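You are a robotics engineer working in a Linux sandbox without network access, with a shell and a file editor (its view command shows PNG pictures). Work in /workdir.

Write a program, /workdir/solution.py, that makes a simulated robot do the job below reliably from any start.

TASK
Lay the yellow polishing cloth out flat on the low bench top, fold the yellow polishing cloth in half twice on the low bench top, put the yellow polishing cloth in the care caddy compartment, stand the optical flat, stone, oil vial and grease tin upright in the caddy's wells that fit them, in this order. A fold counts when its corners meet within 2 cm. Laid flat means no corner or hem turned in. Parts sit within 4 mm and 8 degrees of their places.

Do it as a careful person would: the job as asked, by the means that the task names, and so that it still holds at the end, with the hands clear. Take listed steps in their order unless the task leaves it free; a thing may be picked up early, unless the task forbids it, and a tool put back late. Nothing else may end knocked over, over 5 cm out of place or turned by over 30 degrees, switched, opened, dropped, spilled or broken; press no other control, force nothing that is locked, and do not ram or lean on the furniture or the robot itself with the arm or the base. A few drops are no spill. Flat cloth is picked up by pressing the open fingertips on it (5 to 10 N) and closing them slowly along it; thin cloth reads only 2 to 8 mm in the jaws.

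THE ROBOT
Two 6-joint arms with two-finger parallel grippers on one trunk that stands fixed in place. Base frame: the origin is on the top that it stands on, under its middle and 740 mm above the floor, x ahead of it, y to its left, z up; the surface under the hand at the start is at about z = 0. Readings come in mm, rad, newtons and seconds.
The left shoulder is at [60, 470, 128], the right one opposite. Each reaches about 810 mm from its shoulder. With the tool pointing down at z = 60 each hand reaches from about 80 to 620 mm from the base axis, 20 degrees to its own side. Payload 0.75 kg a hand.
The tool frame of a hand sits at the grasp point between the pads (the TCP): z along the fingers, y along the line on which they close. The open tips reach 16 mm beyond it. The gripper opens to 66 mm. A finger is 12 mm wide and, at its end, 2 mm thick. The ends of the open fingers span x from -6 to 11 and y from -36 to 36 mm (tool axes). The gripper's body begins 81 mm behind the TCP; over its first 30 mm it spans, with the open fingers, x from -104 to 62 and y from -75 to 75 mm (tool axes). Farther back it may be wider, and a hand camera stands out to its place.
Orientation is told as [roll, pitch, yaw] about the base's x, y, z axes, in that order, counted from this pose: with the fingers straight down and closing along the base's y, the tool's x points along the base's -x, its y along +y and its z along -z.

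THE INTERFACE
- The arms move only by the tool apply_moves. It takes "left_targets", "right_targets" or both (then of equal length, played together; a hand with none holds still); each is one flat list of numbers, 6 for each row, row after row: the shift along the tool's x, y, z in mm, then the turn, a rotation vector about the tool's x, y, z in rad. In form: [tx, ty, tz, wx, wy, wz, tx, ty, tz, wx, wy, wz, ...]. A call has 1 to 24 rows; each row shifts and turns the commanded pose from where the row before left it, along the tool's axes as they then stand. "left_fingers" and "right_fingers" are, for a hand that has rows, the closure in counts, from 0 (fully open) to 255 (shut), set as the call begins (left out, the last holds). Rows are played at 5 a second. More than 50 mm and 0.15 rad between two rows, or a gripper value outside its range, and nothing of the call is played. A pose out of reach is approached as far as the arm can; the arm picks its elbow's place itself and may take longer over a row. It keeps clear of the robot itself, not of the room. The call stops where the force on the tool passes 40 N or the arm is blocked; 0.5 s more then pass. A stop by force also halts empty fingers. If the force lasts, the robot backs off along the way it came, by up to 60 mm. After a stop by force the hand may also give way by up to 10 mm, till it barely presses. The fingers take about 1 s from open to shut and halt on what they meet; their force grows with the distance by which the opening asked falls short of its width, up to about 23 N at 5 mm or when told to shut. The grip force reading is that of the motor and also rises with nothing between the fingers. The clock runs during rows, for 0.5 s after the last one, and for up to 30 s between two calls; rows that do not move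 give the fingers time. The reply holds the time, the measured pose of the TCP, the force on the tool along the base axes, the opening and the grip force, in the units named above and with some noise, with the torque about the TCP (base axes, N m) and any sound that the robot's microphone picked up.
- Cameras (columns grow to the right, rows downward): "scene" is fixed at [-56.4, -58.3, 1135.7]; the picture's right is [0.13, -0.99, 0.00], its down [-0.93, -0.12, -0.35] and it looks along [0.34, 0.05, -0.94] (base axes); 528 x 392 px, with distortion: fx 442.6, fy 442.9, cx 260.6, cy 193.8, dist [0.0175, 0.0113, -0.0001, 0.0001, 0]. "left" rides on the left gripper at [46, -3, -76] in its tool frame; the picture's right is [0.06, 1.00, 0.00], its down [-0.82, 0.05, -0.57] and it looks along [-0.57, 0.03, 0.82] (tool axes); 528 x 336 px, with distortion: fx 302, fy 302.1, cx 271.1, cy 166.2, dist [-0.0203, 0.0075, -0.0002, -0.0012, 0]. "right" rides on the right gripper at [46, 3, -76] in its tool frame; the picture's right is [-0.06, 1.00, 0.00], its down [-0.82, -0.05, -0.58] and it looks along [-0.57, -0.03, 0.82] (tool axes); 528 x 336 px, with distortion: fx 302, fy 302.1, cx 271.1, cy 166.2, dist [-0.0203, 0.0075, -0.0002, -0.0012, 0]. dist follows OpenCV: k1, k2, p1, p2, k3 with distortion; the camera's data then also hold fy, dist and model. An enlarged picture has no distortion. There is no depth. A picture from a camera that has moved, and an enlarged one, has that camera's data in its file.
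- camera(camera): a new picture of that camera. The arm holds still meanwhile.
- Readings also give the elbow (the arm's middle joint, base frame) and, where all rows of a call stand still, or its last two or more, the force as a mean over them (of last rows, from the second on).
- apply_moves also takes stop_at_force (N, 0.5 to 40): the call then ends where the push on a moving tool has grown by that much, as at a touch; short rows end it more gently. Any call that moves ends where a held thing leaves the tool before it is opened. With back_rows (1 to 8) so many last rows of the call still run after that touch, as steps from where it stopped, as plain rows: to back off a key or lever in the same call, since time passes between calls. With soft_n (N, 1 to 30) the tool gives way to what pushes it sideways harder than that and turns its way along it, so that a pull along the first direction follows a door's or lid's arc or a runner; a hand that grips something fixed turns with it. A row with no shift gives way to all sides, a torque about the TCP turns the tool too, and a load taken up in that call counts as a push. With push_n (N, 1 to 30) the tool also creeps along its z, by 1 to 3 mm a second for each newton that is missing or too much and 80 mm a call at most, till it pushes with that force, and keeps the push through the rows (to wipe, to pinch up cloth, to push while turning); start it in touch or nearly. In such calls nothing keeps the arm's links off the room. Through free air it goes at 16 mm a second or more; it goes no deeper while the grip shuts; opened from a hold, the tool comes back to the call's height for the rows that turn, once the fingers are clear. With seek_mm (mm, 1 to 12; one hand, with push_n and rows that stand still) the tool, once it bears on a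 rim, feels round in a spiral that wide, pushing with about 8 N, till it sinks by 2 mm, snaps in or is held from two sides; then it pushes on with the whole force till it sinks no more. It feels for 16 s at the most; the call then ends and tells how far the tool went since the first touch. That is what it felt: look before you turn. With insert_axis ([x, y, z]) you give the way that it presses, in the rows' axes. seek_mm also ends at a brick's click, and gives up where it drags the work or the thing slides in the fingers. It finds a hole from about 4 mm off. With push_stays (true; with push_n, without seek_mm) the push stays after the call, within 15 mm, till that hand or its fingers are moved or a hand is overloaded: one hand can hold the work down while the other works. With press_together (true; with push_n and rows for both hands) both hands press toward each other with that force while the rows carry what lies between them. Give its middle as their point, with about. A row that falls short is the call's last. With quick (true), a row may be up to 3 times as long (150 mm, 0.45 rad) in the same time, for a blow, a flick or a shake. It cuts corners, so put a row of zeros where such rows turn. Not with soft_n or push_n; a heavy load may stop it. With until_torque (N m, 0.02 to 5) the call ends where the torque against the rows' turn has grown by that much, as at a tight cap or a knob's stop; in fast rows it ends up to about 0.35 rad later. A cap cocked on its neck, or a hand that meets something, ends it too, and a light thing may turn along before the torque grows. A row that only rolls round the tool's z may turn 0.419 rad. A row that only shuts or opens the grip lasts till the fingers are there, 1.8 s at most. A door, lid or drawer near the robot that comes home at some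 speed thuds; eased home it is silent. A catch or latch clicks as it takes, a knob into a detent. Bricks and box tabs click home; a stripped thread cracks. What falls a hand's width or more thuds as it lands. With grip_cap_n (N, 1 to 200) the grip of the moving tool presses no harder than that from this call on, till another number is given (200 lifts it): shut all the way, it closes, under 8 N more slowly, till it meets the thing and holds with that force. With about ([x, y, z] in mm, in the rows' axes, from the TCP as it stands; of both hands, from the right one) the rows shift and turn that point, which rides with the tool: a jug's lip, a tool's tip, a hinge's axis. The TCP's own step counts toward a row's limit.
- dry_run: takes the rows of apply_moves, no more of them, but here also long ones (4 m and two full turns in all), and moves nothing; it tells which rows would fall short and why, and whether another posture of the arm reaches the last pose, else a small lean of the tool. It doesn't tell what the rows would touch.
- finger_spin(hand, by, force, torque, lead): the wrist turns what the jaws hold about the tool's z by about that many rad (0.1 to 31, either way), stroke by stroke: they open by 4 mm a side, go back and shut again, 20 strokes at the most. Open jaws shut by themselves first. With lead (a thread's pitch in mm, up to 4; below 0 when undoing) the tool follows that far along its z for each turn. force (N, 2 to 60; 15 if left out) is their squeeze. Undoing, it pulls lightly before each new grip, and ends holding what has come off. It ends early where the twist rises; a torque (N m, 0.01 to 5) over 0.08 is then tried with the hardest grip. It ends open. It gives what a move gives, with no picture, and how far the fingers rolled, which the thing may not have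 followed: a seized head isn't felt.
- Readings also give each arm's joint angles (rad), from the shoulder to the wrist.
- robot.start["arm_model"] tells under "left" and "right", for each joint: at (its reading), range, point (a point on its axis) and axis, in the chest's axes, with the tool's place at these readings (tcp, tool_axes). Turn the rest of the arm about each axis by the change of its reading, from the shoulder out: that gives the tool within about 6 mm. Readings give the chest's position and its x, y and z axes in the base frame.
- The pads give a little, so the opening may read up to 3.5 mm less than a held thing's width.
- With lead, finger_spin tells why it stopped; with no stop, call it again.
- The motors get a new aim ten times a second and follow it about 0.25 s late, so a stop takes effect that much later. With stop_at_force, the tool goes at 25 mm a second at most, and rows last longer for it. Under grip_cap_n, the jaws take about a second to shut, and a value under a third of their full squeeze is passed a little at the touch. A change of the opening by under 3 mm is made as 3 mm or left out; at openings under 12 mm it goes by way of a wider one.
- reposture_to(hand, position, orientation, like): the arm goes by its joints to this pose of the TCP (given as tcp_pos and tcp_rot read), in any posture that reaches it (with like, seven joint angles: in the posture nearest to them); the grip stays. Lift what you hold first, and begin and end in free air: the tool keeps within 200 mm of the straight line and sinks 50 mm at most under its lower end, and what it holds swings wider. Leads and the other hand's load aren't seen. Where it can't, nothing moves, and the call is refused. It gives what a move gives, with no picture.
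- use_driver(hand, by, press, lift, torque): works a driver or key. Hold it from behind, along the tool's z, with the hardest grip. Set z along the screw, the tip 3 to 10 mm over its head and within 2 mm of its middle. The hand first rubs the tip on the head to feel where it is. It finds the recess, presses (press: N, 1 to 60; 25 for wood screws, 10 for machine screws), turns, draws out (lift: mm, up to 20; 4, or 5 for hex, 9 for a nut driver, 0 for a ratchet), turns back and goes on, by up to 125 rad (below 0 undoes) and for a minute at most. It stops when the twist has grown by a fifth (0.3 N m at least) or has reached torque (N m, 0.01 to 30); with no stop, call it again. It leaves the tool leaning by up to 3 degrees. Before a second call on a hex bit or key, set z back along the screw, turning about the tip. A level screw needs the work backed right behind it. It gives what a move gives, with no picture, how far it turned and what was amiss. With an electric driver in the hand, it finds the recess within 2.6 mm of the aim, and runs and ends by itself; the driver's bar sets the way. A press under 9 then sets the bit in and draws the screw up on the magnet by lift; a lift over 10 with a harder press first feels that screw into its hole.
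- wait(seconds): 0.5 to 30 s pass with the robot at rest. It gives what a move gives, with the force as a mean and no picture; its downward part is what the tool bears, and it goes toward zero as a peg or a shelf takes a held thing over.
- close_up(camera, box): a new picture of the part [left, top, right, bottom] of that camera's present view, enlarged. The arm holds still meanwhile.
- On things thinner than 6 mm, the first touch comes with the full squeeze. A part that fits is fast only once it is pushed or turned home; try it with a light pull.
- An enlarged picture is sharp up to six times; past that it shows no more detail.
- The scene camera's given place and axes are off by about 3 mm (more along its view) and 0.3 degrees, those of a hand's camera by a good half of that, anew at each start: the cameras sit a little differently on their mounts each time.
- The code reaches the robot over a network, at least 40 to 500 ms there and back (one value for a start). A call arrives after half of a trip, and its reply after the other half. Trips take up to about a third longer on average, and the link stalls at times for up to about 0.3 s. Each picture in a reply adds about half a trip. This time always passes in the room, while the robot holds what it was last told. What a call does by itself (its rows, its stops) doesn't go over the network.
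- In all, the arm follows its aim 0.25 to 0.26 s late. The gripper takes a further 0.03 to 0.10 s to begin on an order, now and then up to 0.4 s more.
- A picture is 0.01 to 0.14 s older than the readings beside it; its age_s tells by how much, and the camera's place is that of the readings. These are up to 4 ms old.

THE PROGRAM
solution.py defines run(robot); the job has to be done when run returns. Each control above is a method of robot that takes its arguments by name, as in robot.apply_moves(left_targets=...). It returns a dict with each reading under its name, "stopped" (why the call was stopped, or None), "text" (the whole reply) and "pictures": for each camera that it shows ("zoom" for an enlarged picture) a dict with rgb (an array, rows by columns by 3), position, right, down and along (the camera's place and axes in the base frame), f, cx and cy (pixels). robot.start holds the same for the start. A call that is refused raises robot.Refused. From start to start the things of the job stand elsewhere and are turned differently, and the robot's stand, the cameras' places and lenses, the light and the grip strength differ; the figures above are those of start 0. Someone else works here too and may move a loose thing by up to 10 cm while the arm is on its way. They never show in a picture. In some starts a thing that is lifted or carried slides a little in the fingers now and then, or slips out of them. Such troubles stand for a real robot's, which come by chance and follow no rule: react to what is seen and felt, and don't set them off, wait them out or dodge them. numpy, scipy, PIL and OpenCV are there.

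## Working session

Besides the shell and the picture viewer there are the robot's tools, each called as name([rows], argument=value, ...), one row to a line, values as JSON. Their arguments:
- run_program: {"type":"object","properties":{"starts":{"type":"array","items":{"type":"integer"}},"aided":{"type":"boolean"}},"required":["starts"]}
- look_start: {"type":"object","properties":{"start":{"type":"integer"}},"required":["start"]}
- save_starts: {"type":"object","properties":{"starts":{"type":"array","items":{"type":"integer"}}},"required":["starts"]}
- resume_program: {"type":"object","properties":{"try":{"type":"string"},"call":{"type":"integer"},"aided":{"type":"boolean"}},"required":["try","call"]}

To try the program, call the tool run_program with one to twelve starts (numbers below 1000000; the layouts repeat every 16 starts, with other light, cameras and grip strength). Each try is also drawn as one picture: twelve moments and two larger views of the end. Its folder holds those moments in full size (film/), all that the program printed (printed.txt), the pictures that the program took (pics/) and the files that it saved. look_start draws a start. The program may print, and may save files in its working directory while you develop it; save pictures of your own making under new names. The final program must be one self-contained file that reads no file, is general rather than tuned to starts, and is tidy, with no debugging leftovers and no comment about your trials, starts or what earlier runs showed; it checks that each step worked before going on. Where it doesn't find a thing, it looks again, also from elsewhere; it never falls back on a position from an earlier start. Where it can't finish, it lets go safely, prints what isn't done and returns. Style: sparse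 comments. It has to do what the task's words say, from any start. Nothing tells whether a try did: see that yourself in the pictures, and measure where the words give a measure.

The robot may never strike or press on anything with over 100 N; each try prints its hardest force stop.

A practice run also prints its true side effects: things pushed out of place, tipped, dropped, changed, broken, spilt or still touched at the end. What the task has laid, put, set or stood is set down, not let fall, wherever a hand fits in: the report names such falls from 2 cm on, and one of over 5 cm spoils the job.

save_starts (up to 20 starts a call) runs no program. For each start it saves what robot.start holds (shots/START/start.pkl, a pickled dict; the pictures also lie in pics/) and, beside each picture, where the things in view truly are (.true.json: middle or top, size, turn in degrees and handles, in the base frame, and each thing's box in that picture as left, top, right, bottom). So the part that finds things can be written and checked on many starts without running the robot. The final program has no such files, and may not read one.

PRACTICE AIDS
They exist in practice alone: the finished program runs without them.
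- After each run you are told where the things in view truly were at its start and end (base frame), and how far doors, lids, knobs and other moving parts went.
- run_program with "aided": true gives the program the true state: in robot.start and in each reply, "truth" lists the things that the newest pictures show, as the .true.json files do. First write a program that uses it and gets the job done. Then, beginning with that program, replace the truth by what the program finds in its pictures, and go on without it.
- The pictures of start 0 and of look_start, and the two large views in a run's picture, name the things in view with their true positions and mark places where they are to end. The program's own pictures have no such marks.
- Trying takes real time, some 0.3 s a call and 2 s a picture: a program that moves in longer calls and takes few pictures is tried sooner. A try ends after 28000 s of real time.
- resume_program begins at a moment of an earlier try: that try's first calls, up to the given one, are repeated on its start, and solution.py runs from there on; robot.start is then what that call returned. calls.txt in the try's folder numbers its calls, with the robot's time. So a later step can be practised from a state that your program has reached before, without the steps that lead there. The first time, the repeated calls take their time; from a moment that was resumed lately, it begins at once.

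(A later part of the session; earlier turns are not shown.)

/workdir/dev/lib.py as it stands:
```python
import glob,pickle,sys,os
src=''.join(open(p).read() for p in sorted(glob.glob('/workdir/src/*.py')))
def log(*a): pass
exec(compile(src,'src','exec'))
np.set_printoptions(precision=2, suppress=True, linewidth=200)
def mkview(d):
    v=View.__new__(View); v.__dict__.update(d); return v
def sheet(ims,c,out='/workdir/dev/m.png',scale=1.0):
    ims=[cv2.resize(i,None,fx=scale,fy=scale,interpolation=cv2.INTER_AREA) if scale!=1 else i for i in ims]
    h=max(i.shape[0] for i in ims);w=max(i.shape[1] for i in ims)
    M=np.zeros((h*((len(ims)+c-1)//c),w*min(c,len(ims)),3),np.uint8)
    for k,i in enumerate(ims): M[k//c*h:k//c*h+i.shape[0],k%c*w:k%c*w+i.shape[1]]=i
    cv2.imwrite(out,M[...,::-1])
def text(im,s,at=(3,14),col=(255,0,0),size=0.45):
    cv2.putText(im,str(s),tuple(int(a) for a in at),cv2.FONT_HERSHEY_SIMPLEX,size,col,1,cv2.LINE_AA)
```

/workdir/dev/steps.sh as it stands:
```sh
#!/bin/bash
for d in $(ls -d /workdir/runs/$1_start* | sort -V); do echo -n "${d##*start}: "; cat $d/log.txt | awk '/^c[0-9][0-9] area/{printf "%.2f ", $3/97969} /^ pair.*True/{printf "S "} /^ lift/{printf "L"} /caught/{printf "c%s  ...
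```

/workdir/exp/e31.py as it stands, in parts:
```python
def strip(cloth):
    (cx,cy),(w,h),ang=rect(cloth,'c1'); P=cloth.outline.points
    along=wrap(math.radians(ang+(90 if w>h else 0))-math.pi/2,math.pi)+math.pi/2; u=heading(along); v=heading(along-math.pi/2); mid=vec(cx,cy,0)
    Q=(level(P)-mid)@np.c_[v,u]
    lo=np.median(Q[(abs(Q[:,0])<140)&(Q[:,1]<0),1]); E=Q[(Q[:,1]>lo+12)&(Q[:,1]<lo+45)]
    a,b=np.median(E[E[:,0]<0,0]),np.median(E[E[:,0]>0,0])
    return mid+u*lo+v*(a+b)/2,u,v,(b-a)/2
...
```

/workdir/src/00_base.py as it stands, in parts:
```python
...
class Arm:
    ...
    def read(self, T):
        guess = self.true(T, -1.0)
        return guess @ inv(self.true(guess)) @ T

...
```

```bash
cd /workdir/dev; cat r1.py; python3 r1.py; cat v8.py v9.py c1.py; ./steps.sh 082
```

```text
from lib import *
import re
ims=[]
for run in ('081','082'):
  for d in sorted(glob.glob('../runs/%s_start*'%run)):
    txt=open(d+'/log.txt').read()
    ends=re.findall(r'   laid .* \(([-\d,]+)\) \(([-\d,]+)\)\n   left',txt)
    for k in range(1,5):
        if not os.path.exists(d+'/f%d.pkl'%k): continue
        S=np.array(pickle.load(open(d+'/s%d.pkl'%k,'rb'))[2]['cloth']['own_corners']); fd=pickle.load(open(d+'/f%d.pkl'%k,'rb')); F=np.array(fd[2]['cloth']['own_corners'])
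        m=re.findall(r'left L2-L1 \(([-\d,]+)\) L3-L4 \(([-\d,]+)\) L1 \(([-\d,]+)\) L4 \(([-\d,]+)\)',txt)[k-1]
        a,b,L1,L4=[np.array(eval(x),float) for x in m]
        idx=[np.linalg.norm(S-p,axis=1).argmin() for p in (L1,L1+a,L4+b,L4)]
        e=np.array(eval(ends[k-1][0]),float); 
        f=lambda a:'(%3d,%3d)'%(a[0],a[1])
        o=Outline(mkview(fd[0]),4.0); Q,_=o.quadrangle()
        print(run,d[-2:],k,'strip',f(a),f(b),'| L1 moved',f(F[idx[0]]-S[idx[0]]),'| rel hand: L1',f(F[idx[0]]-e),'L2',f(F[idx[1]]-e),'L3',f(F[idx[2]]-e),'L4',f(F[idx[3]]-e),'z',F[idx][:,2].astype(int),'| Q',*[f(q-e[:2]) for q in Q], '%.0f'%max(norm((p-q)[:2]) for p in F for q in F))
081 16 1 strip (  2,  4) (  9,  3) | L1 moved ( -7, 11) | rel hand: L1 (129, 25) L2 (130, 31) L3 (132, 33) L4 (140, 16) z [1 3 5 6] | Q (-16,-134) (136,-135) (139, 28) (-21, 22) 19
081 16 2 strip (  8, 10) (  7,  6) | L1 moved (-11, 12) | rel hand: L1 (124, 22) L2 (131, 32) L3 (128, 26) L4 (135, 23) z [1 3 4 8] | Q (-21,-130) (133,-136) (135, 27) (-22, 25) 12
081 18 1 strip (  1,  1) (  7,  1) | L1 moved ( -8,  9) | rel hand: L1 (135, 23) L2 (136, 25) L3 (139, 29) L4 (143, 14) z [1 3 5 5] | Q (-15,-135) (139,-135) (140, 28) (-23, 23) 16
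081 19 1 strip (  5,  4) ( -5,  6) | L1 moved ( -9,  9) | rel hand: L1 (129, 26) L2 (132, 31) L3 (141, 15) L4 (144, 15) z [ 4  8  1 10] | Q (-18,-137) (137,-137) (139, 25) (-23, 19) 20
081 19 2 strip (  3,  4) ( 12,  1) | L1 moved ( -6,  8) | rel hand: L1 (132, 26) L2 (135, 32) L3 (137, 32) L4 (140, 14) z [1 6 8 4] | Q (-10,-139) (143,-136) (139, 26) (-21, 16) 19
081 19 3 strip (  7,  5) (  0, 10) | L1 moved ( -9,  8) | rel hand: L1 (128, 28) L2 (133, 35) L3 (135, 27) L4 (139, 27) z [ 3  6  5 10] | Q (-16,-133) (140,-134) (136, 27) (-24, 19) 11
081 20 1 strip (  4,  1) (  7,  1) | L1 moved (-11, 13) | rel hand: L1 (133, 24) L2 (135, 26) L3 (146, 28) L4 (147, 15) z [ 1  3  4 11] | Q (-14,-132) (143,-134) (141, 29) (-26, 25) 17
081 21 1 strip (  6,  0) (  9,  8) | L1 moved ( -8,  9) | rel hand: L1 (134, 21) L2 (139, 26) L3 (141, 26) L4 (148, 11) z [ 1  8 12 11] | Q (-17,-135) (138,-139) (139, 25) (-19, 21) 17
081 21 2 strip (  3, 11) ( -2, 16) | L1 moved ( -9, 10) | rel hand: L1 (132, 19) L2 (132, 31) L3 (138, 21) L4 (144, 22) z [ 2  4 14 18] | Q (-19,-129) (133,-133) (141, 22) (-25, 27) 15
081 22 1 strip (  5,  5) (  5,  3) | L1 moved ( -5,  6) | rel hand: L1 (135, 15) L2 (138, 20) L3 (139, 20) L4 (141, 19) z [1 3 4 5] | Q (-16,-133) (139,-135) (141, 20) (-19, 25) 7
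081 23 1 strip (  6,  3) (  3,  4) | L1 moved (-15, 18) | rel hand: L1 (120, 33) L2 (126, 37) L3 (132, 24) L4 (140, 21) z [1 4 5 7] | Q (-23,-130) (129,-128) (142, 32) (-28, 26) 23
081 23 2 strip ( -1,  7) ( 11, 10) | L1 moved ( -6,  6) | rel hand: L1 (129, 18) L2 (125, 30) L3 (137, 19) L4 (142, 20) z [1 1 5 5] | Q (-18,-132) (134,-136) (142, 22) (-27, 23) 20
081 23 3 strip (  5, -8) (-11, -6) | L1 moved ( -3,  4) | rel hand: L1 (132, 18) L2 (134, 16) L3 (121, 42) L4 (136, 21) z [ 4  9  4 12] | Q (-18,-132) (141,-133) (138, 40) (-21, 25) 29
081 25 2 strip (  6, -2) (  8, -1) | L1 moved ( -4,  4) | rel hand: L1 (130, 19) L2 (134, 22) L3 (135, 36) L4 (138, 17) z [1 1 5 8] | Q ( -8,-130) (144,-130) (142, 34) (-12, 25) 19
081 25 3 strip (  6, -3) (  8, -1) | L1 moved ( -8, 14) | rel hand: L1 (126, 26) L2 (132, 23) L3 (135, 28) L4 (139, 11) z [ 1  1 13 12] | Q (-16,-132) (136,-131) (142, 28) (-13, 26) 20
081 27 1 strip (  6,  3) ( -5, 10) | L1 moved ( -7, 12) | rel hand: L1 (125, 25) L2 (128, 30) L3 (130, 27) L4 (134, 27) z [2 4 4 6] | Q (-20,-130) (136,-133) (135, 24) (-22, 25) 9
081 28 1 strip (  7,  6) (  8,  3) | L1 moved (-25, 19) | rel hand: L1 (110, 27) L2 (116, 34) L3 (106, 39) L4 (121, 30) z [1 3 6 3] | Q (-21,-133) (135,-116) (118, 39) (-40, 19) 17
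081 28 2 strip (  3, 12) (  5,  8) | L1 moved ( -4,  6) | rel hand: L1 (134,  5) L2 (135, 17) L3 (110, 43) L4 (122, 39) z [1 1 1 8] | Q (-19,-130) (140,-129) (135, 45) (-28, 24) 45
081 28 3 strip (  7, -2) ( 14,-17) | L1 moved (-12, 13) | rel hand: L1 (124, 19) L2 (129, 21) L3 (127, 38) L4 (126,  2) z [ 1  3  6 12] | Q (-13,-129) (140,-131) (135, 37) (-26, 21) 36
081 29 1 strip (  4,  4) (  3,  7) | L1 moved ( -7, 10) | rel hand: L1 (135, 17) L2 (137, 22) L3 (133, 33) L4 (144, 28) z [1 2 5 4] | Q (-15,-126) (142,-124) (139, 33) (-22, 31) 16
081 29 2 strip (  6,  2) (  7,  4) | L1 moved (-14, 17) | rel hand: L1 (128, 26) L2 (131, 30) L3 (138, 31) L4 (143, 16) z [1 2 3 5] | Q (-14,-130) (142,-129) (139, 35) (-29, 27) 18
081 30 1 strip (  5,  5) ( 10,  3) | L1 moved ( -4,  6) | rel hand: L1 (138, 20) L2 (143, 26) L3 (138, 28) L4 (142, 14) z [1 3 8 6] | Q (-13,-136) (142,-140) (141, 23) (-10, 18) 15
082 32 1 strip (  6,  3) (  9,  2) | L1 moved (-11, 15) | rel hand: L1 (127, 27) L2 (133, 30) L3 (131, 35) L4 (136, 18) z [1 3 8 6] | Q (-21,-128) (135,-132) (136, 34) (-20, 27) 18
082 32 2 strip (  4,  8) (  9,  9) | L1 moved ( -4,  4) | rel hand: L1 (136, 13) L2 (138, 23) L3 (129, 38) L4 (133, 39) z [1 2 1 3] | Q (-14,-128) (145,-126) (136, 37) (-20, 31) 26
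082 32 3 strip ( 17, -3) ( 20,-18) | L1 moved ( -6,  8) | rel hand: L1 (122, 23) L2 (137, 22) L3 (126, 45) L4 (126, 19) z [ 1  3  3 18] | Q (-13,-129) (143,-124) (136, 44) (-14, 26) 26
082 33 1 strip (  4,  2) (  7,  9) | L1 moved (-15, 17) | rel hand: L1 (114, 29) L2 (117, 32) L3 (110, 45) L4 (121, 41) z [1 6 3 5] | Q (-23,-120) (133,-114) (129, 41) (-29, 37) 16
082 34 1 strip (  4,  5) ( 10,  3) | L1 moved (-14, 14) | rel hand: L1 (121, 29) L2 (124, 35) L3 (126, 34) L4 (131, 30) z [2 5 6 8] | Q (-18,-124) (135,-131) (134, 26) (-27, 31) 10
082 35 1 strip ( 15, 30) ( 32,  5) | L1 moved (-46, 47) | rel hand: L1 ( 75, 29) L2 ( 80, 62) L3 (103, 40) L4 (116, 42) z [13 20  4 21] | Q ( -9,-130) (128,-91) (115, 75) (-57, 17) 43
082 36 1 strip (  3,  3) (  8,  5) | L1 moved (-16, 20) | rel hand: L1 (124, 30) L2 (126, 36) L3 (127, 40) L4 (131, 28) z [1 3 6 5] | Q (-21,-127) (136,-129) (131, 37) (-28, 29) 13
082 37 1 strip (  3,  1) (  7,  3) | L1 moved (-19, 20) | rel hand: L1 (121, 32) L2 (122, 33) L3 (114, 41) L4 (130, 32) z [1 3 6 3] | Q (-23,-127) (132,-119) (127, 39) (-33, 29) 18
082 37 2 strip (  3, -2) (  9,  5) | L1 moved (-11, 17) | rel hand: L1 (126, 28) L2 (129, 35) L3 (130, 37) L4 (139, 16) z [ 1  7 11 12] | Q (-18,-130) (138,-127) (133, 36) (-26, 27) 23
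082 38 1 strip (  3,  2) (  4,  3) | L1 moved ( -3,  4) | rel hand: L1 (128, 13) L2 (129, 16) L3 (119, 41) L4 (126, 31) z [1 3 1 6] | Q (-10,-132) (148,-122) (134, 47) (-21, 26) 29
082 38 2 strip (  5, -1) (  5,  3) | L1 moved ( -6,  6) | rel hand: L1 (124, 11) L2 (127, 14) L3 (123, 35) L4 (128, 25) z [1 3 5 6] | Q (-14,-129) (142,-123) (136, 41) (-22, 28) 24
082 39 1 strip (  7,  0) (  8,  1) | L1 moved ( -2,  4) | rel hand: L1 (138, 15) L2 (145, 16) L3 (129, 45) L4 (140, 26) z [ 1  3  1 10] | Q (-19,-124) (142,-126) (138, 46) (-18, 28) 33
082 39 2 strip (  0,  2) (  6,  7) | L1 moved (-15, 16) | rel hand: L1 (129, 25) L2 (128, 28) L3 (133, 28) L4 (142, 21) z [ 1  3  6 14] | Q (-23,-121) (131,-129) (138, 28) (-29, 32) 16
082 41 1 strip (  6, 10) ( 10,  8) | L1 moved (-17, 21) | rel hand: L1 (123, 16) L2 (125, 28) L3 (136, 16) L4 (143, 12) z [1 2 3 3] | Q (-16,-128) (130,-131) (136, 35) (-31, 26) 24
082 41 2 strip (  3,  3) (  5,  2) | L1 moved (-10, 12) | rel hand: L1 (134, 11) L2 (137, 17) L3 (135, 34) L4 (143, 20) z [ 1  1  2 10] | Q (-13,-126) (144,-120) (133, 42) (-23, 29) 23
082 42 1 strip (  6,  2) (  4,  2) | L1 moved (-21, 23) | rel hand: L1 (118, 33) L2 (122, 41) L3 (130, 43) L4 (136, 26) z [1 5 8 4] | Q (-18,-129) (138,-122) (129, 42) (-35, 27) 21
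082 43 1 strip (  0,  3) ( -2, 10) | L1 moved ( -8,  7) | rel hand: L1 (131, 26) L2 (130, 30) L3 (134, 29) L4 (138, 31) z [1 4 3 9] | Q (-19,-131) (137,-133) (138, 23) (-21, 26) 9
from lib import *
dia=lambda C:max(norm((a-b)[:2]) for a in C for b in C)
ims=[]
for nm in sys.argv[2:]:
    s,n=nm.split('.')
    d=pickle.load(open('../runs/%s_start%s/%s.pkl'%(sys.argv[1],s,n),'rb')); v=mkview(d[0]); z={'s':3,'f':4,'g':9}[n[0]]; o=Outline(v,z)
    C=np.array(d[2]['cloth']['own_corners']) if d[2] else None
    first=0
    if n[0]!='s':
        _, size, angle = cv2.minAreaRect(o.points.astype(np.float32)); first=bearing(C.mean(0)[:2]-vec(*d[2]['cloth']['centre'][:2]))-math.pi/4
        first+=wrap(math.radians(angle)-first,math.pi/2)
    K=o.layer_corners([heading(first + a)[:2] for a in (0, math.pi / 2)],z+1.0)
    g=Grid(o.mid-115,o.mid+115,0.7); im=g.warp(v,v.rgb,z).astype(np.float32)
    y=(im[...,0]+im[...,1]); m=np.median(y[130:200,130:200])
    im=np.clip((y/m-0.6)/0.6,0,1)*255; im=np.dstack([im]*3).astype(np.uint8)
    for j,p in enumerate(K): cv2.circle(im,tuple(g.to_cell(p).round().astype(int).tolist()),3,(255,0,0) if j else (0,160,0),1)
    im=im[::-1,::-1].copy(); text(im,nm+' true %.0f est %.0f'%(dia(C),dia(K))); ims.append(im); print(nm,C.astype(int).tolist(),K.round().astype(int).tolist())
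sheet(ims,4)
from lib import *
ims=[]
def cv(d,name):
    v=mkview(d[0]); C=np.array(d[2]['cloth']['own_corners']); c=C[C[:,1].argmax()]
    g=Grid(c[:2]-(190,195),c[:2]+(50,45),0.75); im=g.warp(v,v.rgb,4).astype(np.float32)
    y=(im[...,0]+im[...,1]); yel=(im[...,0]-im[...,2])>50; m=np.median(y[yel])
    im=np.clip((y/m-0.55)/0.7,0,1)*255; im=np.dstack([im]*3).astype(np.uint8)
    for p in C: cv2.circle(im,tuple(g.to_cell(p).round().astype(int).tolist()),2,(255,0,0),-1)
    im=im[::-1,::-1].copy(); text(im,name); return im
for a in sys.argv[1:]:
    r,s,n=a.split('.'); ims.append(cv(pickle.load(open('../runs/%s_start%s/%s.pkl'%(r,s,n),'rb')),a))
sheet(ims,4)
from lib import *
import json
def load(p):
    d=json.load(open(p.replace('.png','.json'))); d['rgb']=cv2.imread(p)[...,::-1]
    if 'f' not in d: print(d.keys())
    return View(d)
if __name__=='__main__':
    ims=[]
    for s in (16,18,20,21,22,27):
        ps=sorted(glob.glob('../runs/081_start%d/pics/*_scene.png'%s))
        v0=load(ps[1]); W=white_of(v0)
        v=load(ps[-1]); v.white=W
        m=colours(v)
        im=v.rgb.copy(); mm=np.zeros_like(im); mm[m['wood']]=(255,128,0); mm[m['green']]=(0,255,0); mm[m['yellow']]=(255,255,0)
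        layers = [(BENCH.warp(v, m[c].astype(np.float32), CADDY_TOP), lambda g, T, w=c == "wood": paint_caddy(g, T, w)) for c in ("wood", "green")]
        sc,T=best_match(layers, 195, np.radians(np.arange(0, 360, 4))); print(s,ps[-1],sc,T[:2,3],math.degrees(yaw_of(T)),W)
        ims+=[cv2.resize(x[60:300,240:500],None,fx=1.4,fy=1.4) for x in (im,mm)]
    sheet(ims,4)
32: 0.25 Lc1.6 H c0.8 0.51 S STOP 0.93 sm 0.97 comb2 0.98 t 0.99 FOLD s1.9 [18.9/17.7] 0.26 Lc1.6 H c1.6 0.54 S 0.46 Lc1.6 0.45 S 0.54 S 0.95 sm 0.99 t 0.99 FOLD s2.9 [2.8/26.2] {21.1/24.1 t=938.2} 0.27 Lc1.6 H c2.4 H c1.6 0.28 Lc1.2 H STOP 0.24 Lc1.6 H c2.0 0.44 S 0.80 S 0.95 sm 0.95 comb3 0.96 TURN3 0.61 0.61 S 1.00 comb0 1.00 t 1.00 FOLD s2.5 [26.2/26.0] 0.26 Lc2.4 H c1.2 0.35 
33: 0.21 Lc1.6 0.45 S 0.47 S 0.77 S 0.99 t 0.99 FOLD s3.2 [12.9/16.5] {11.2/15.0 t=506.7} in13 cloth@506 flat@611 stone@707 vial@802 tin@899 
34: 0.23 Lc1.7 0.44 S 0.67 S 0.77 S 0.92 sm 0.92 S 0.98 sm 0.99 t 0.98 FOLD s1.9 [10.7/10.0] {19.3/14.0 t=646.0} 0.24 Lc3.1 H c2.5 H c1.7 0.40 S 0.81 S 0.88 S 0.83 S 0.98 comb3 0.99 TURN3 0.60 0.60 S 0.98 sm 1.00 t 1.00 FOLD s26.3 0.50 S 0.45 S 0.42 Lc0.0 c0.0 c0.0 c0.0 c0.0 0.25 Lc2.8 H c0.0 c2.0 0.38 
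35: 0.25 Lc1.9 H c0.0 c1.5 0.42 S 0.83 S 0.95 sm 0.98 comb3 0.99 t 0.99 FOLD s2.1 [43.2/43.0] 0.26 S 0.51 Lc1.9 H c1.5 0.43 Lc2.0 H c1.7 0.40 Lc0.7 c1.9 0.33 Lc1.9 0.35 Lc1.4 0.41 Lc1.7 H c1.4 0.34 Lc1.5 H c1.2 0.39 Lc1.5 H c0.9 0.51 S 0.48 S 0.46 S 0.51 S 0.50 Lc1.9 H c1.9 0.35 Lc1.7 0.34 Lc1.5 0.40 Lc1.4 0.34 
36: 0.22 Lc0.0 c0.0 c3.3 H c1.8 0.53 S 0.97 sm 0.99 t 1.00 FOLD s3.0 [13.4/12.6] {16.1/14.0 t=575.6} in20 cloth@575 F F F 
37: 0.20 Lc1.7 H c1.7 H c1.7 0.49 S 0.90 S 0.99 t 1.00 FOLD s1.1 [20.0/18.4] 0.26 Lc2.3 H c1.7 H c2.6 0.28 Lc2.6 H c1.7 0.41 Lc2.0 H c2.6 0.40 Lc1.7 H c1.7 0.39 Lc1.3 H c1.7 0.38 S 0.81 S 0.87 S 0.92 S 0.94 sm 0.94 comb2 0.94 comb1 0.94 S 0.97 sm 0.98 t 0.97 S 0.98 t 0.98 S 0.98 t 0.98 FOLD s6.8 [24.0/22.8] 0.26 Lc2.0 H c1.7 0.38 
38: 0.20 Lc0.0 c1.7 STOP 0.28 Lc1.7 0.51 S 0.99 t 1.00 FOLD s2.7 [13.6/29.4] 0.27 S 0.26 S 0.57 S 0.97 sm 0.98 t 1.00 FOLD s4.0 [12.4/24.0] {13.0/19.9 t=726.5} 0.26 Lc2.9 H c2.6 H c2.3 H c5.8 0.31 Lc4.9 H c1.7 H c1.7 0.35 Lc1.7 H c1.4 0.38 Lc1.7 H c2.3 0.28 Lc1.7 0.36 Lc1.7 H c2.3 0.42 Lc2.3 H c2.0 0.37 Lc2.6 H c0.3 c1.2 0.37 Lc1.4 H c1.2 0.35 Lc2.0 0.35 
39: 0.22 Lc0.0 c1.8 H c1.8 0.42 S 0.65 S p0 0.69 S p0 0.70 S 0.89 S 0.96 sm 0.98 t 1.00 FOLD s2.9 [32.0/33.1] 0.26 S STOP 0.15 Lc2.0 H c2.0 0.31 Lc3.8 0.48 S 0.85 S 0.95 sm 0.97 t 0.99 FOLD s3.5 [11.1/15.7] {12.7/12.0 t=1267.0} in9 cloth@1267 flat@1372 stone@1484 vial@1591 tin@1696 
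40: 0.20 Lc2.0 H c1.7 0.59 S STOP 0.29 S 0.26 Lc1.7 H 0.33 S 0.33 Lc7.3 H c1.7 0.46 S 0.47 Lc1.3 H c1.3 0.37 Lc1.7 H c0.3 c1.7 0.51 S 0.70 Lc1.7 H c1.7 0.30 Lc2.6 H c1.7 0.43 Lc1.3 0.38 Lc1.7 H c1.7 0.41 Lc1.0 H c1.7 0.40 Lc1.7 0.57 S 0.87 
41: 0.21 Lc0.0 c2.0 H c0.0 c1.4 0.38 S 0.50 S 0.94 sm 0.97 t 0.97 FOLD s5.1 [25.8/24.1] 0.26 Lc2.2 H c2.3 0.33 S 0.41 LSTOP 0.41 Lc0.0 c1.6 0.49 Lc0.0 c1.6 0.47 S 0.48 S 0.49 S 0.67 S 0.71 S 0.90 sm 0.92 comb2 0.93 TURN2 0.63 0.63 S 0.94 sm 0.95 S 0.99 t 1.00 FOLD s8.7 [14.1/23.0] {13.7/15.0 t=1487.2} 0.17 Lc2.2 H c2.9 H c8.1 H STOP 0.22 S 0.33 Lc0.0 c2.2 H c3.2 0.42 
42: 0.20 Lc1.8 0.50 S 0.77 S 0.92 sm 0.94 comb2 0.95 comb3 0.94 TURN3 0.60 0.60 S 0.96 sm 0.99 comb3 1.00 TURN3 0.60 0.60 S 0.98 sm 0.99 t 1.00 FOLD s9.3 [12.8/20.5] {13.8/13.6 t=785.9} in14 cloth@785 flat@875 stone@1020 vial@1111 tin@1209 
43: 0.20 Lc2.4 H c1.6 0.48 S 0.94 sm 0.98 t 0.98 FOLD s4.2 [2.4/8.6] {12.4/8.2 t=410.1} in14 cloth@410 flat@539 stone@628 vial@716 STOP tin@819 
```

```bash
cd /workdir; cat runs/083*/log.txt; ls runs/083*; cat dev/mont.py
```

```text
120      1 hand (125,-69, 28) (130, 10,  1) (133, 12,  4) (210,-166,  1) (201,-183,  5) 207 2.6
163      2 hand ( 40,-15, 62) (129, 12,  1) (130, 15,  5) (151, -4,  1) (156,-19,  3) 43 2.6
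x20      3 hand ( 22,  6, 27) (128, 13,  1) (130, 16,  3) (139, 20,  4) (144, 10,  5) 16 2.6
x14      4 hand ( 17,  9, 16) (129, 13,  1) (130, 16,  3) (140, 21,  4) (145, 10,  5) 16 2.6
x8       5 hand (  7,  5,  6) (126, 14,  1) (127, 18,  3) (136, 23,  4) (142, 12,  5) 16 2.6
x2       6 hand (  5,  3,  3) (124, 15,  1) (125, 18,  3) (134, 23,  4) (140, 13,  5) 16 2.6
x-4      7 hand ( -4,  6,  8) (115, 20,  1) (116, 23,  3) (124, 29,  4) (131, 19,  5) 16 2.6
x-10     8 hand (-11,  6, 13) (106, 26,  1) (107, 29,  3) (115, 35,  4) (122, 25,  5) 16 2.6
un120    9 hand (125,-63, 44) (106, 26,  1) (107, 29,  3) (115, 35,  4) (116, 23, 10) 13 2.6
re       10 hand (  1,  8, 10) (115, 23,  1) (117, 26,  3) (125, 31,  4) (132, 20,  5) 17 2.6
un0      11 hand (  3,-286,  9) (120,-321,  1) (123,-322,  5) (122,-334, 12) (108,-325, 17) 17 2.9
re       12 hand (  2,  7, 13) (207,-134,  1) (207,-134,  5) ( 91, 58,  1) ( 97, 47,  5) 224 2.6
calls.txt
film
film.png
log.txt
pics
printed.txt
r01.pkl
r02.pkl
r03.pkl
r04.pkl
r05.pkl
r06.pkl
r07.pkl
r08.pkl
r09.pkl
r10.pkl
r11.pkl
r12.pkl
solution.py
import sys
from PIL import Image, ImageDraw
def mont(files,out,cols=3,scale=1.0):
    ims=[Image.open(f).convert('RGB') for f in files]
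    ims=[i.resize((int(i.width*scale),int(i.height*scale)),Image.LANCZOS) for i in ims]
    w=max(i.width for i in ims);h=max(i.height for i in ims)
    rows=(len(ims)+cols-1)//cols
    M=Image.new('RGB',(w*min(cols,len(ims)),h*rows))
    for k,i in enumerate(ims):
        ImageDraw.Draw(i).text((3,3),files[k].split('/')[-1][:-4],fill=(255,0,0))
        M.paste(i,((k%cols)*w,(k//cols)*h))
    M.save(out)
if __name__=='__main__':
    mont(sys.argv[3:],'/workdir/dev/m.png',int(sys.argv[1]),float(sys.argv[2]))
```

```bash
cd /workdir/dev; python3 mont.py 6 0.55 ../runs/082_start35/c0[6-9].png ../runs/082_start35/c1*.png ../runs/082_start35/c2*.png ../runs/082_start37/c0[5-9].png ../runs/082_start37/c1[01].png; cp m.png m1.png; python3 mont.py 6 0.55 ../runs/082_start38/c0[9].png ../runs/082_start38/c1*.png  ../runs/082_start40/c*.png; grep -h -E "FOLD flat|tauten|   left L2" ../runs/08[12]_start*/log.txt | cut -c1-60 | grep -A1 -B1 "FOLD" | grep -v "^--" | paste - - - | awk '{print $2,$3,"e",$7,$(NF-5),$(NF-4),$(NF-3),$(NF-2),$(NF-1),$NF}' | head -60
```

```text
11.8 13.5 e 2.5 L3-L4 (9,3,0) L1 (372,112,1) L4 (365,
6.9 7.7 e 12.5 L3-L4 (7,6,1) L1 (369,104,1) L4 (362,
12.8 12.5 e 1.5 L3-L4 (7,1,2) L1 (378,113,2) L4 (372,-
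17.8 17.6 e 14.3 L3-L4 (-5,6,18) L1 (375,113,4) L4 (371
20.2 21.0 e 2.3 L3-L4 (12,1,0) L1 (372,115,1) L4 (368,
13.1 12.8 e 18.2 L3-L4 (0,10,18) L1 (372,116,5) L4 (372
21.0 20.2 e 2.9 L3-L4 (7,1,3) L1 (377,111,1) L4 (372,-
12.3 12.9 e 6.2 L3-L4 (9,8,5) L1 (377,108,4) L4 (365,-
5.4 5.8 e 16.2 L3-L4 (-2,16,2) L1 (377,108,3) L4 (36
19.4 19.2 e 9.0 L3-L4 (5,3,0) L1 (373,79,1) L4 (369,-2
5.5 5.3 e 5.1 L3-L4 (3,4,2) L1 (368,114,1) L4 (366,-
12.3 12.5 e 9.5 L3-L4 (11,10,-1) L1 (371,113,1) L4 (3
15.0 15.2 e 7.9 L3-L4 (-11,-6,5) L1 (369,113,8) L4 (3
16.5 17.2 e -11.5 L3-L4 (1,-6,0) L1 (357,118,1) L4 (3
21.9 22.2 e 2.7 L3-L4 (8,-1,1) L1 (368,116,1) L4 (368
12.7 12.7 e -1.4 L3-L4 (8,-1,0) L1 (368,112,2) L4 (368
10.8 10.6 e 15.0 L3-L4 (-5,10,17) L1 (366,114,7) L4 (36
6.8 6.3 e 4.5 L3-L4 (8,3,0) L1 (370,110,1) L4 (369,-
10.0 9.9 e 10.0 L3-L4 (5,8,3) L1 (374,94,1) L4 (355,-
12.0 12.9 e -7.6 L3-L4 (14,-17,0) L1 (371,107,1) L4 (3
8.7 8.9 e 6.4 L3-L4 (3,7,10) L1 (377,106,1) L4 (370,
19.0 19.2 e 9.0 L3-L4 (7,4,0) L1 (376,107,4) L4 (372,-
14.9 15.7 e 7.4 L3-L4 (10,3,1) L1 (377,114,1) L4 (365,
15.7 16.4 e 6.3 L3-L4 (9,2,0) L1 (374,109,1) L4 (360,-
7.5 8.2 e 9.0 L3-L4 (9,9,1) L1 (374,106,1) L4 (365,-
13.6 13.4 e -0.4 L3-L4 (20,-18,3) L1 (362,114,2) L4 (
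9.0 9.5 e 8.0 L3-L4 (7,9,-1) L1 (363,112,2) L4 (360,
15.5 15.7 e 7.1 L3-L4 (10,3,6) L1 (369,114,1) L4 (362,
12.5 13.1 e 4.1 (15,-17,7) L3-L4 (-8,-16,-3) L1 (356,119,7) L4
7.8 8.2 e 10.5 L3-L4 (32,5,6) L1 (355,82,15) L4 (3
10.1 10.8 e 5.0 L3-L4 (8,5,1) L1 (375,106,1) L4 (362,-
10.0 10.3 e -0.5 L3-L4 (7,3,0) L1 (373,112,1) L4 (368,-
9.9 10.0 e 5.1 L3-L4 (9,5,0) L1 (372,109,1) L4 (367
6.3 6.5 e 6.5 L3-L4 (4,3,7) L1 (364,84,1) L4 (368,-2
16.7 16.5 e 3.0 L3-L4 (5,3,2) L1 (362,80,1) L4 (366,-
19.8 19.4 e 3.0 L3-L4 (8,1,0) L1 (374,111,1) L4 (374,-
14.6 14.7 e 2.6 L3-L4 (6,7,1) L1 (378,109,1) L4 (372,-
10.8 11.4 e 19.9 L3-L4 (10,8,3) L1 (377,95,1) L4 (365,
17.4 17.9 e 5.5 L3-L4 (5,2,3) L1 (378,98,1) L4 (372,-2
9.9 10.3 e 4.6 L3-L4 (4,2,1) L1 (373,110,1) L4 (373,
14.7 14.7 e 9.6 L3-L4 (-2,10,13) L1 (374,117,1) L4 (36
```

View /workdir/dev/m1.png

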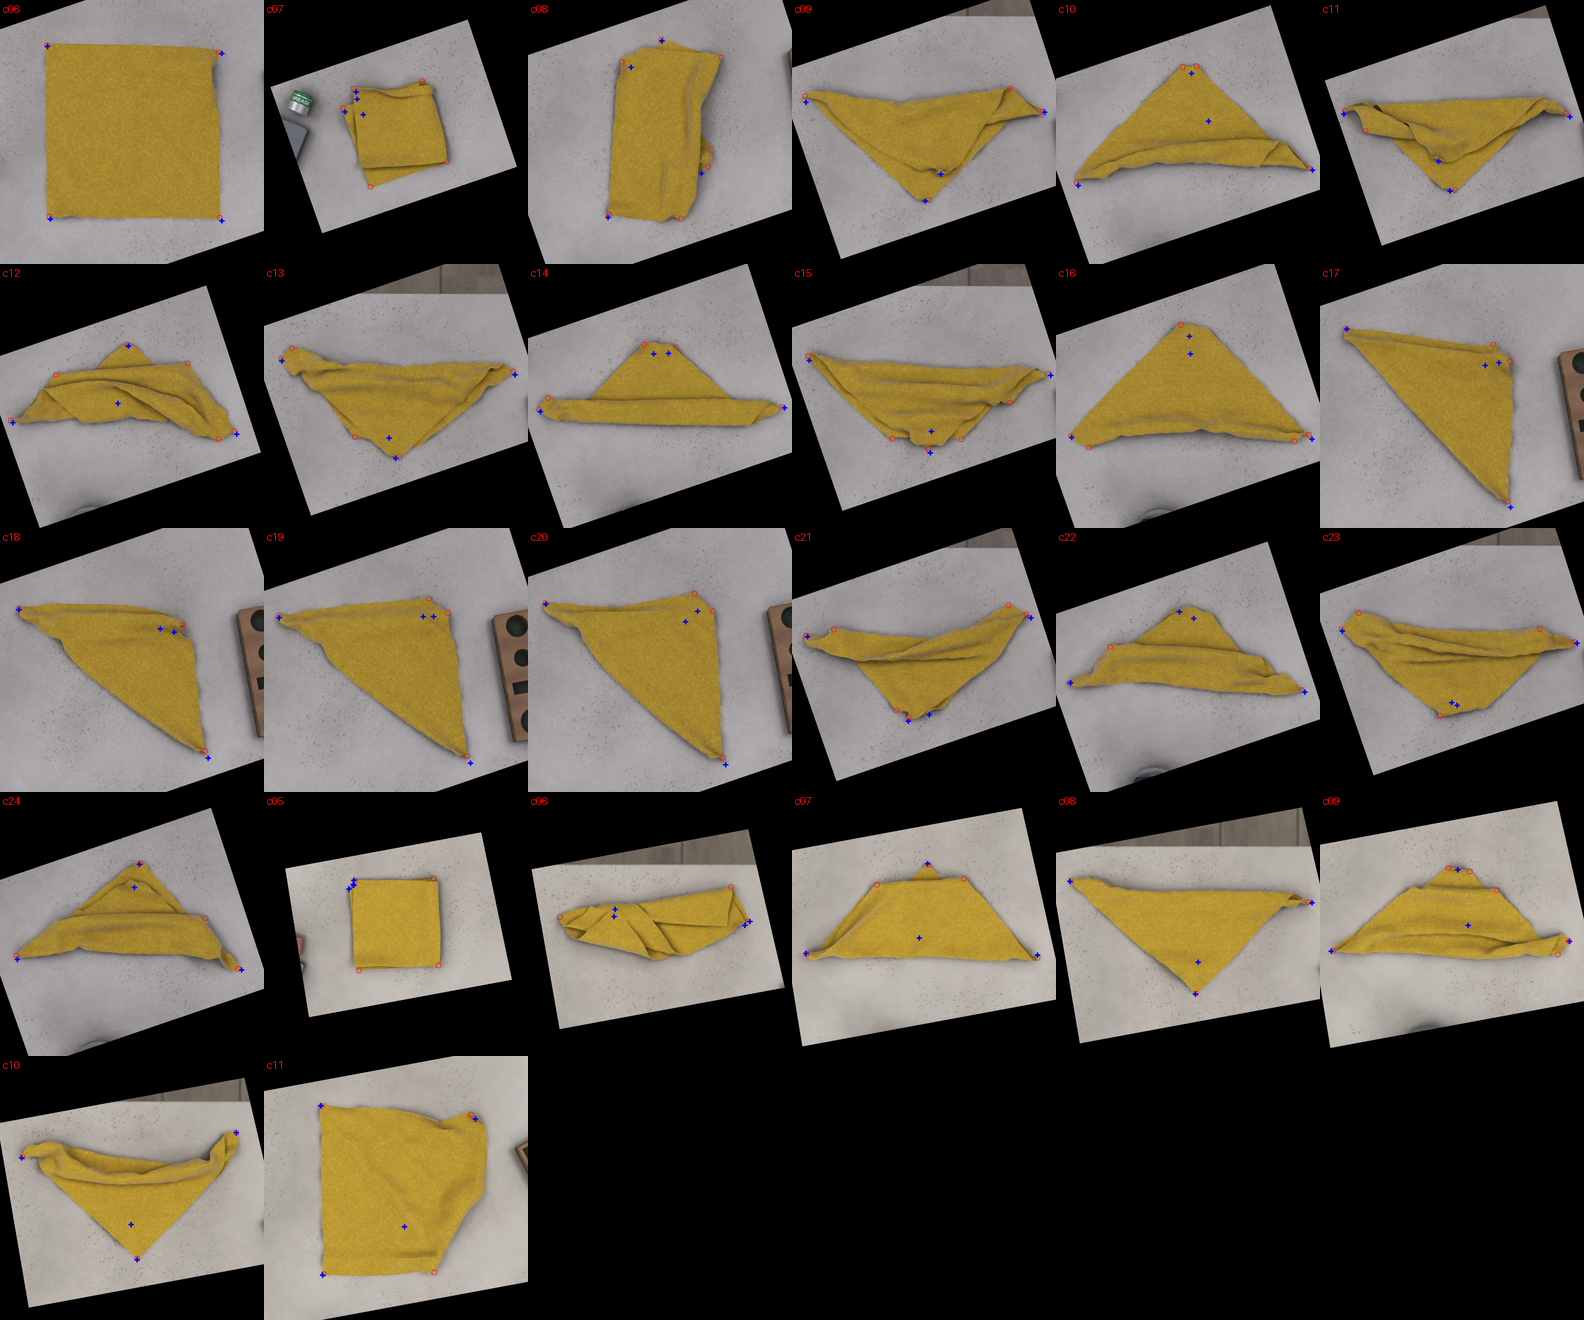

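View /workdir/dev/m.png

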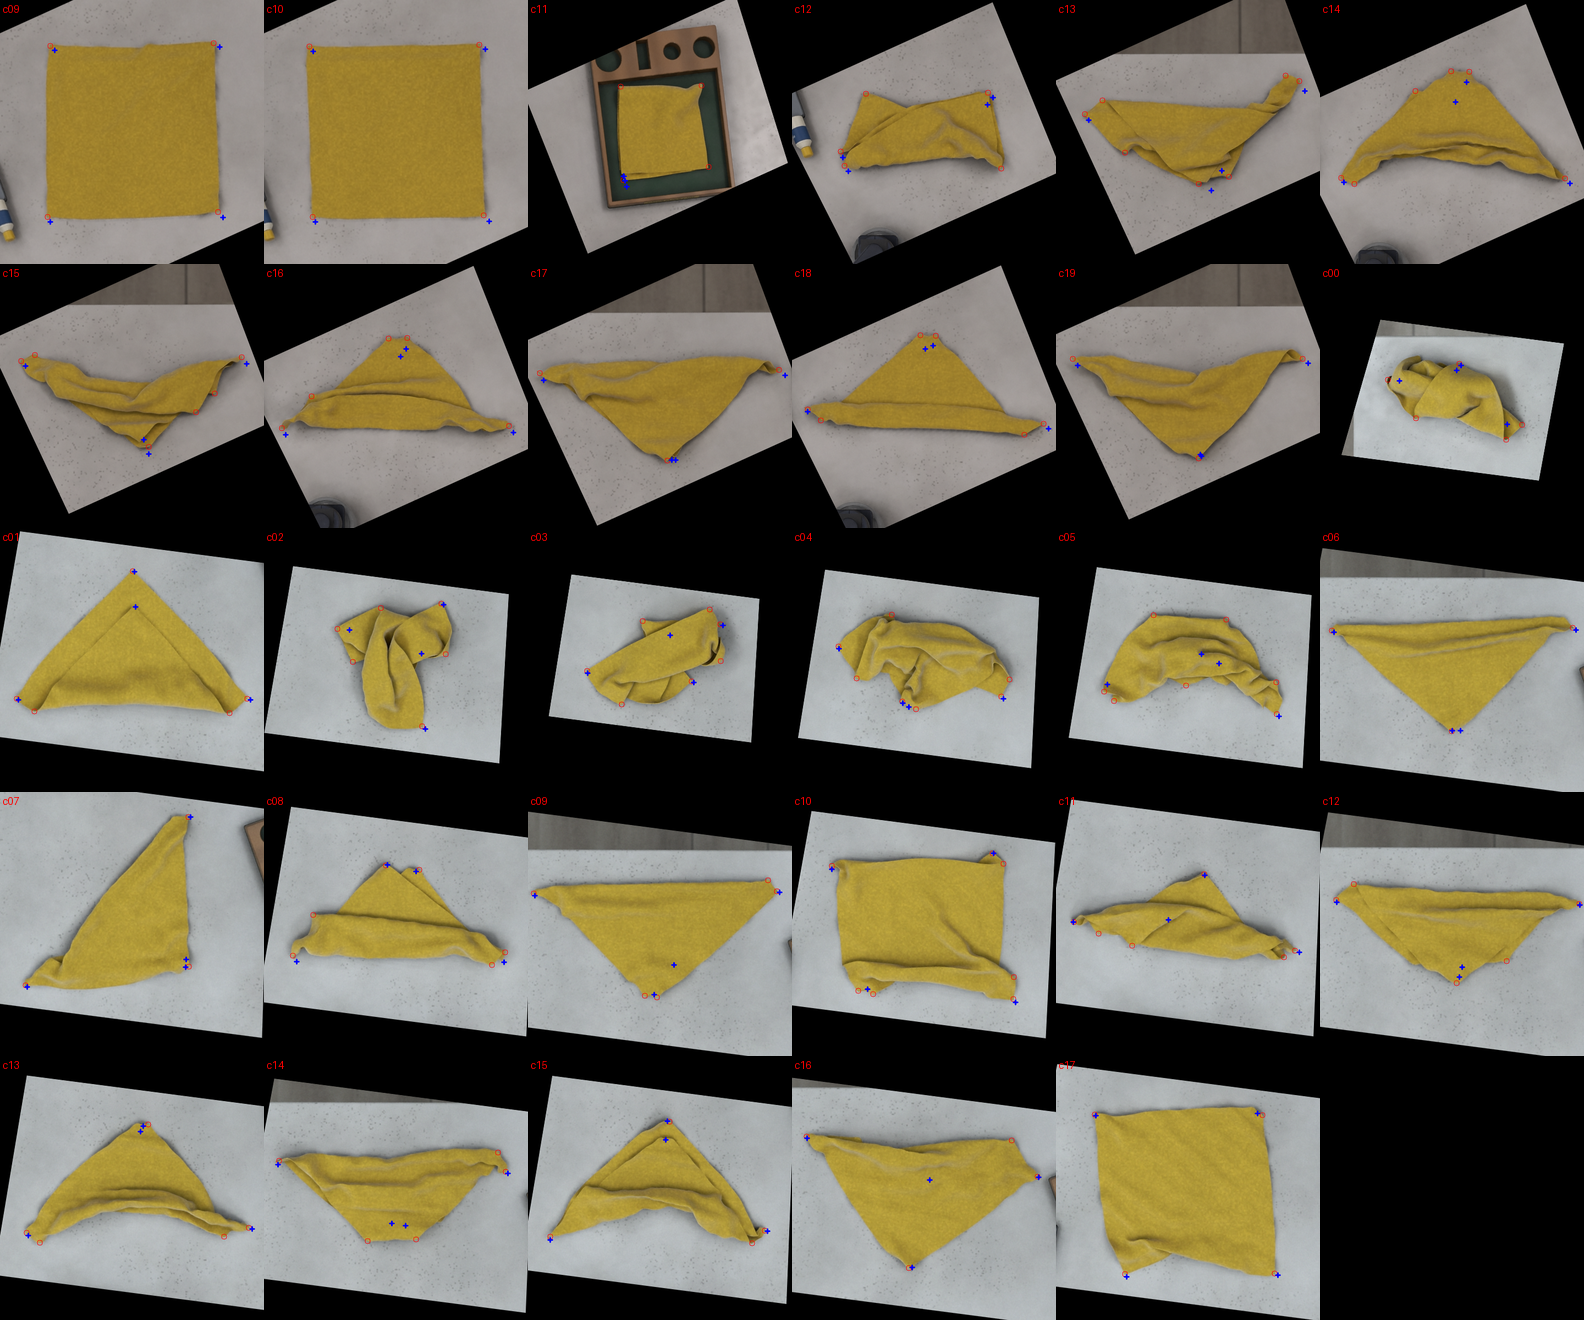

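```bash
cd /workdir/dev; cat > k1.py <<'E'
from lib import *
import re
R=[]
for run in ('081','082'):
  for d in sorted(glob.glob('../runs/%s_start*'%run)):
    txt=open(d+'/log.txt').read()
    for m in re.finditer(r'   quad (\[.*?\]) (\[.*?\]) (\[.*?\])\n  tauten (\S+) (\S+)\n[^\n]*\n[^\n]*\n   quad (\[.*?\]) (\[.*?\]) (\[.*?\])\n FOLD flat e (\S+) z (\[.*?\]).*?\n(?:.*\n)*?   left L2-L1 \(([-\d,]+)\) L3-L4 \(([-\d,]+)\)',txt):
        g=m.groups(); A=lambda s:np.array(s.strip('[]').split(),float)
        s0,s1=A(g[2]),A(g[7]); a,b=eval(g[10]),eval(g[11])
        R.append([(s0[0]-s0[1])/2,float(g[3]),(s1[0]-s1[1])/2,s1.mean(),float(g[8]),a[0],a[1],b[0],b[1],*A(g[6]),A(g[5]).min()])
        print(run,d[-2:],np.round(R[-1],1))
R=np.array(R); ok=abs(R[:,6])<20
for k in (4,6,8): print(k,np.polyfit(R[ok,2],R[ok,k],1),np.corrcoef(R[ok,2],R[ok,k])[0,1])
print(np.polyfit(R[:,0],R[:,2],1))
E
python3 k1.py; cat lib.py
```

```text
081 16 [  5.5  11.8   2.2   1.5   2.5   2.    4.    9.    3.    0.6   0.6   3.5   0.1 310.8]
081 16 [  0.4   6.9  -1.9   4.5  12.5   8.   10.    7.    6.    1.5   2.1   1.5   3.1 307.9]
081 18 [  9.3  12.8   4.8  -1.2   1.5   1.    1.    7.    1.    2.5   0.4   2.3   1.4 312.9]
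081 19 [ 11.2  17.8   0.7   7.9  14.3   5.    4.   -5.    6.    1.3   7.8   2.5   1.1 303.4]
081 19 [ 13.7  20.2   2.4   2.8   2.3   3.    4.   12.    1.    2.3   1.2   1.9   0.4 310.4]
081 19 [  6.6  13.1  -0.8   5.8  18.2   7.    5.    0.   10.    0.4   5.7   0.6   6.7 306.3]
081 20 [ 14.6  21.    3.9   0.7   2.9   4.    1.    7.    1.    0.8   0.6   1.4   0.9 311.5]
081 21 [  7.8  12.3   3.2   1.1   6.2   6.    0.    9.    8.    0.8   4.1   4.1   2.7 308.1]
081 21 [ -1.1   5.4  -2.8   4.2  16.2   3.   11.   -2.   16.    2.    6.8   4.4   3.2 302.6]
081 22 [ 12.8  19.4   2.    3.8   9.    5.    5.    5.    3.    2.2   4.9   1.2   2.2 308.9]
081 23 [  1.6   5.5   2.   -0.8   5.1   6.    3.    3.    4.    3.6   1.8   1.1   2.1 311.3]
081 23 [  6.   12.3   0.6   4.6   9.5  -1.    7.   11.   10.    1.1   2.2   5.1   2.1 307.3]
081 23 [ 11.2  15.    3.3   2.1   7.9   5.   -8.  -11.   -6.    0.1   3.8   0.8   2.9 308.7]
081 25 [ 10.4  16.5   6.   -0.8 -11.5  15.  -14.    1.   -6.    3.7   7.2  11.8   0.2 312.3]
081 25 [ 15.4  21.9   4.6   2.6   2.7   6.   -2.    8.   -1.    3.8   2.7   1.6   4.5 304.3]
081 25 [  6.8  12.7   3.   -0.6  -1.4   6.   -3.    8.   -1.    1.6   1.2   5.    0.9 310.7]
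081 27 [  5.6  10.8   1.2   2.3  15.    6.    3.   -5.   10.    2.6   8.9   1.5   4.7 303.1]
081 28 [  3.3   6.8   2.   -1.5   4.5   7.    6.    8.    3.    2.7   2.2   4.4   3.2 312.2]
081 28 [  3.4  10.    0.8   6.7  10.    3.   12.    5.    8.    1.9   2.3   0.7   0.8 305.5]
081 28 [  6.4  12.    3.    1.8  -7.6   7.   -2.   14.  -17.    9.7   1.6   1.2   0.6 307.9]
081 29 [  5.2   8.7   3.9  -2.1   6.4   4.    4.    3.    7.    0.3   2.6   3.    1.1 312.7]
081 29 [ 13.2  19.    4.8   1.3   9.    6.    2.    7.    4.    1.1   6.6   1.6   2.3 310.8]
081 30 [ 10.7  14.9   3.2   4.2   7.4   5.    5.   10.    3.    0.6   2.4   0.4   0.6 307.9]
082 32 [  9.2  15.7   3.6   2.    6.3   6.    3.    9.    2.    0.1   2.3   1.2   0.5 310.2]
082 32 [  1.1   7.5  -0.3   3.    9.    4.    8.    9.    9.    1.5   0.7   0.8   2.  309.5]
082 32 [ 10.1  13.6   5.9   0.6  -0.4  17.   -3.   20.  -18.    4.7   1.8   2.    0.5 309.3]
082 33 [  5.2   9.    2.1   1.9   8.    4.    2.    7.    9.    1.2   4.8   1.3   0.6 309.3]
082 34 [  9.6  15.5   2.2   5.3   7.1   4.    5.   10.    3.    2.2   1.3   0.5   0.5 304.8]
082 34 [  8.8  12.5   3.8   0.1   4.1  15.  -17.   -8.  -16.    2.3   3.6   0.3   1.8 310.4]
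082 35 [  3.2   7.8  -3.8   0.7  10.5  15.   30.   32.    5.    5.    4.4   3.8   3.  305.2]
082 36 [  4.5  10.1   3.8   0.4   5.    3.    3.    8.    5.    1.    3.3   2.5   0.6 309.7]
082 37 [  5.5  10.    3.    0.6  -0.5   3.    1.    7.    3.    2.3   2.6   5.5   0.8 308.3]
082 37 [  3.4   9.9   2.3   5.    5.1   3.   -2.    9.    5.    0.5   1.4   4.7   2.3 305.7]
082 38 [  1.2   6.3  -0.4   1.    6.5   3.    2.    4.    3.    1.6   0.5   1.5   1.4 312.1]
082 38 [ 10.2  16.7   2.7   1.    3.    5.   -1.    5.    3.    2.5   0.5   3.2   3.5 310.9]
082 39 [ 13.3  19.8   7.2   0.2   3.    7.    0.    8.    1.    0.3   1.7   1.5   5.5 310. ]
082 39 [  8.1  14.6   2.6   2.8   2.6   0.    2.    6.    7.    3.6   2.6   3.2   1.6 307.4]
082 41 [  4.2  10.8  -0.7   5.9  19.9   6.   10.   10.    8.    0.7   3.5   0.7   7.3 307.2]
082 41 [ 12.9  17.4   3.2   1.2   5.5   3.    3.    5.    2.    0.4   1.4   3.8   1.9 310.3]
082 42 [  5.3   9.9   3.7   0.7   4.6   6.    2.    4.    2.    1.7   1.7   3.7   4.7 310.1]
082 43 [  8.2  14.7   0.1   4.    9.6   0.    3.   -2.   10.    0.9   0.9   4.4   1.1 305.1]
4 [-2.01 10.89] -0.6977082173944146
6 [-1.7   6.09] -0.6290739029524031
8 [-2.01  7.65] -0.5981470167013753
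[ 0.36 -0.36]
import glob,pickle,sys,os
src=''.join(open(p).read() for p in sorted(glob.glob('/workdir/src/*.py')))
def log(*a): pass
exec(compile(src,'src','exec'))
np.set_printoptions(precision=2, suppress=True, linewidth=200)
def mkview(d):
    v=View.__new__(View); v.__dict__.update(d); return v
def sheet(ims,c,out='/workdir/dev/m.png',scale=1.0):
    ims=[cv2.resize(i,None,fx=scale,fy=scale,interpolation=cv2.INTER_AREA) if scale!=1 else i for i in ims]
    h=max(i.shape[0] for i in ims);w=max(i.shape[1] for i in ims)
    M=np.zeros((h*((len(ims)+c-1)//c),w*min(c,len(ims)),3),np.uint8)
    for k,i in enumerate(ims): M[k//c*h:k//c*h+i.shape[0],k%c*w:k%c*w+i.shape[1]]=i
    cv2.imwrite(out,M[...,::-1])
def text(im,s,at=(3,14),col=(255,0,0),size=0.45):
    cv2.putText(im,str(s),tuple(int(a) for a in at),cv2.FONT_HERSHEY_SIMPLEX,size,col,1,cv2.LINE_AA)
```

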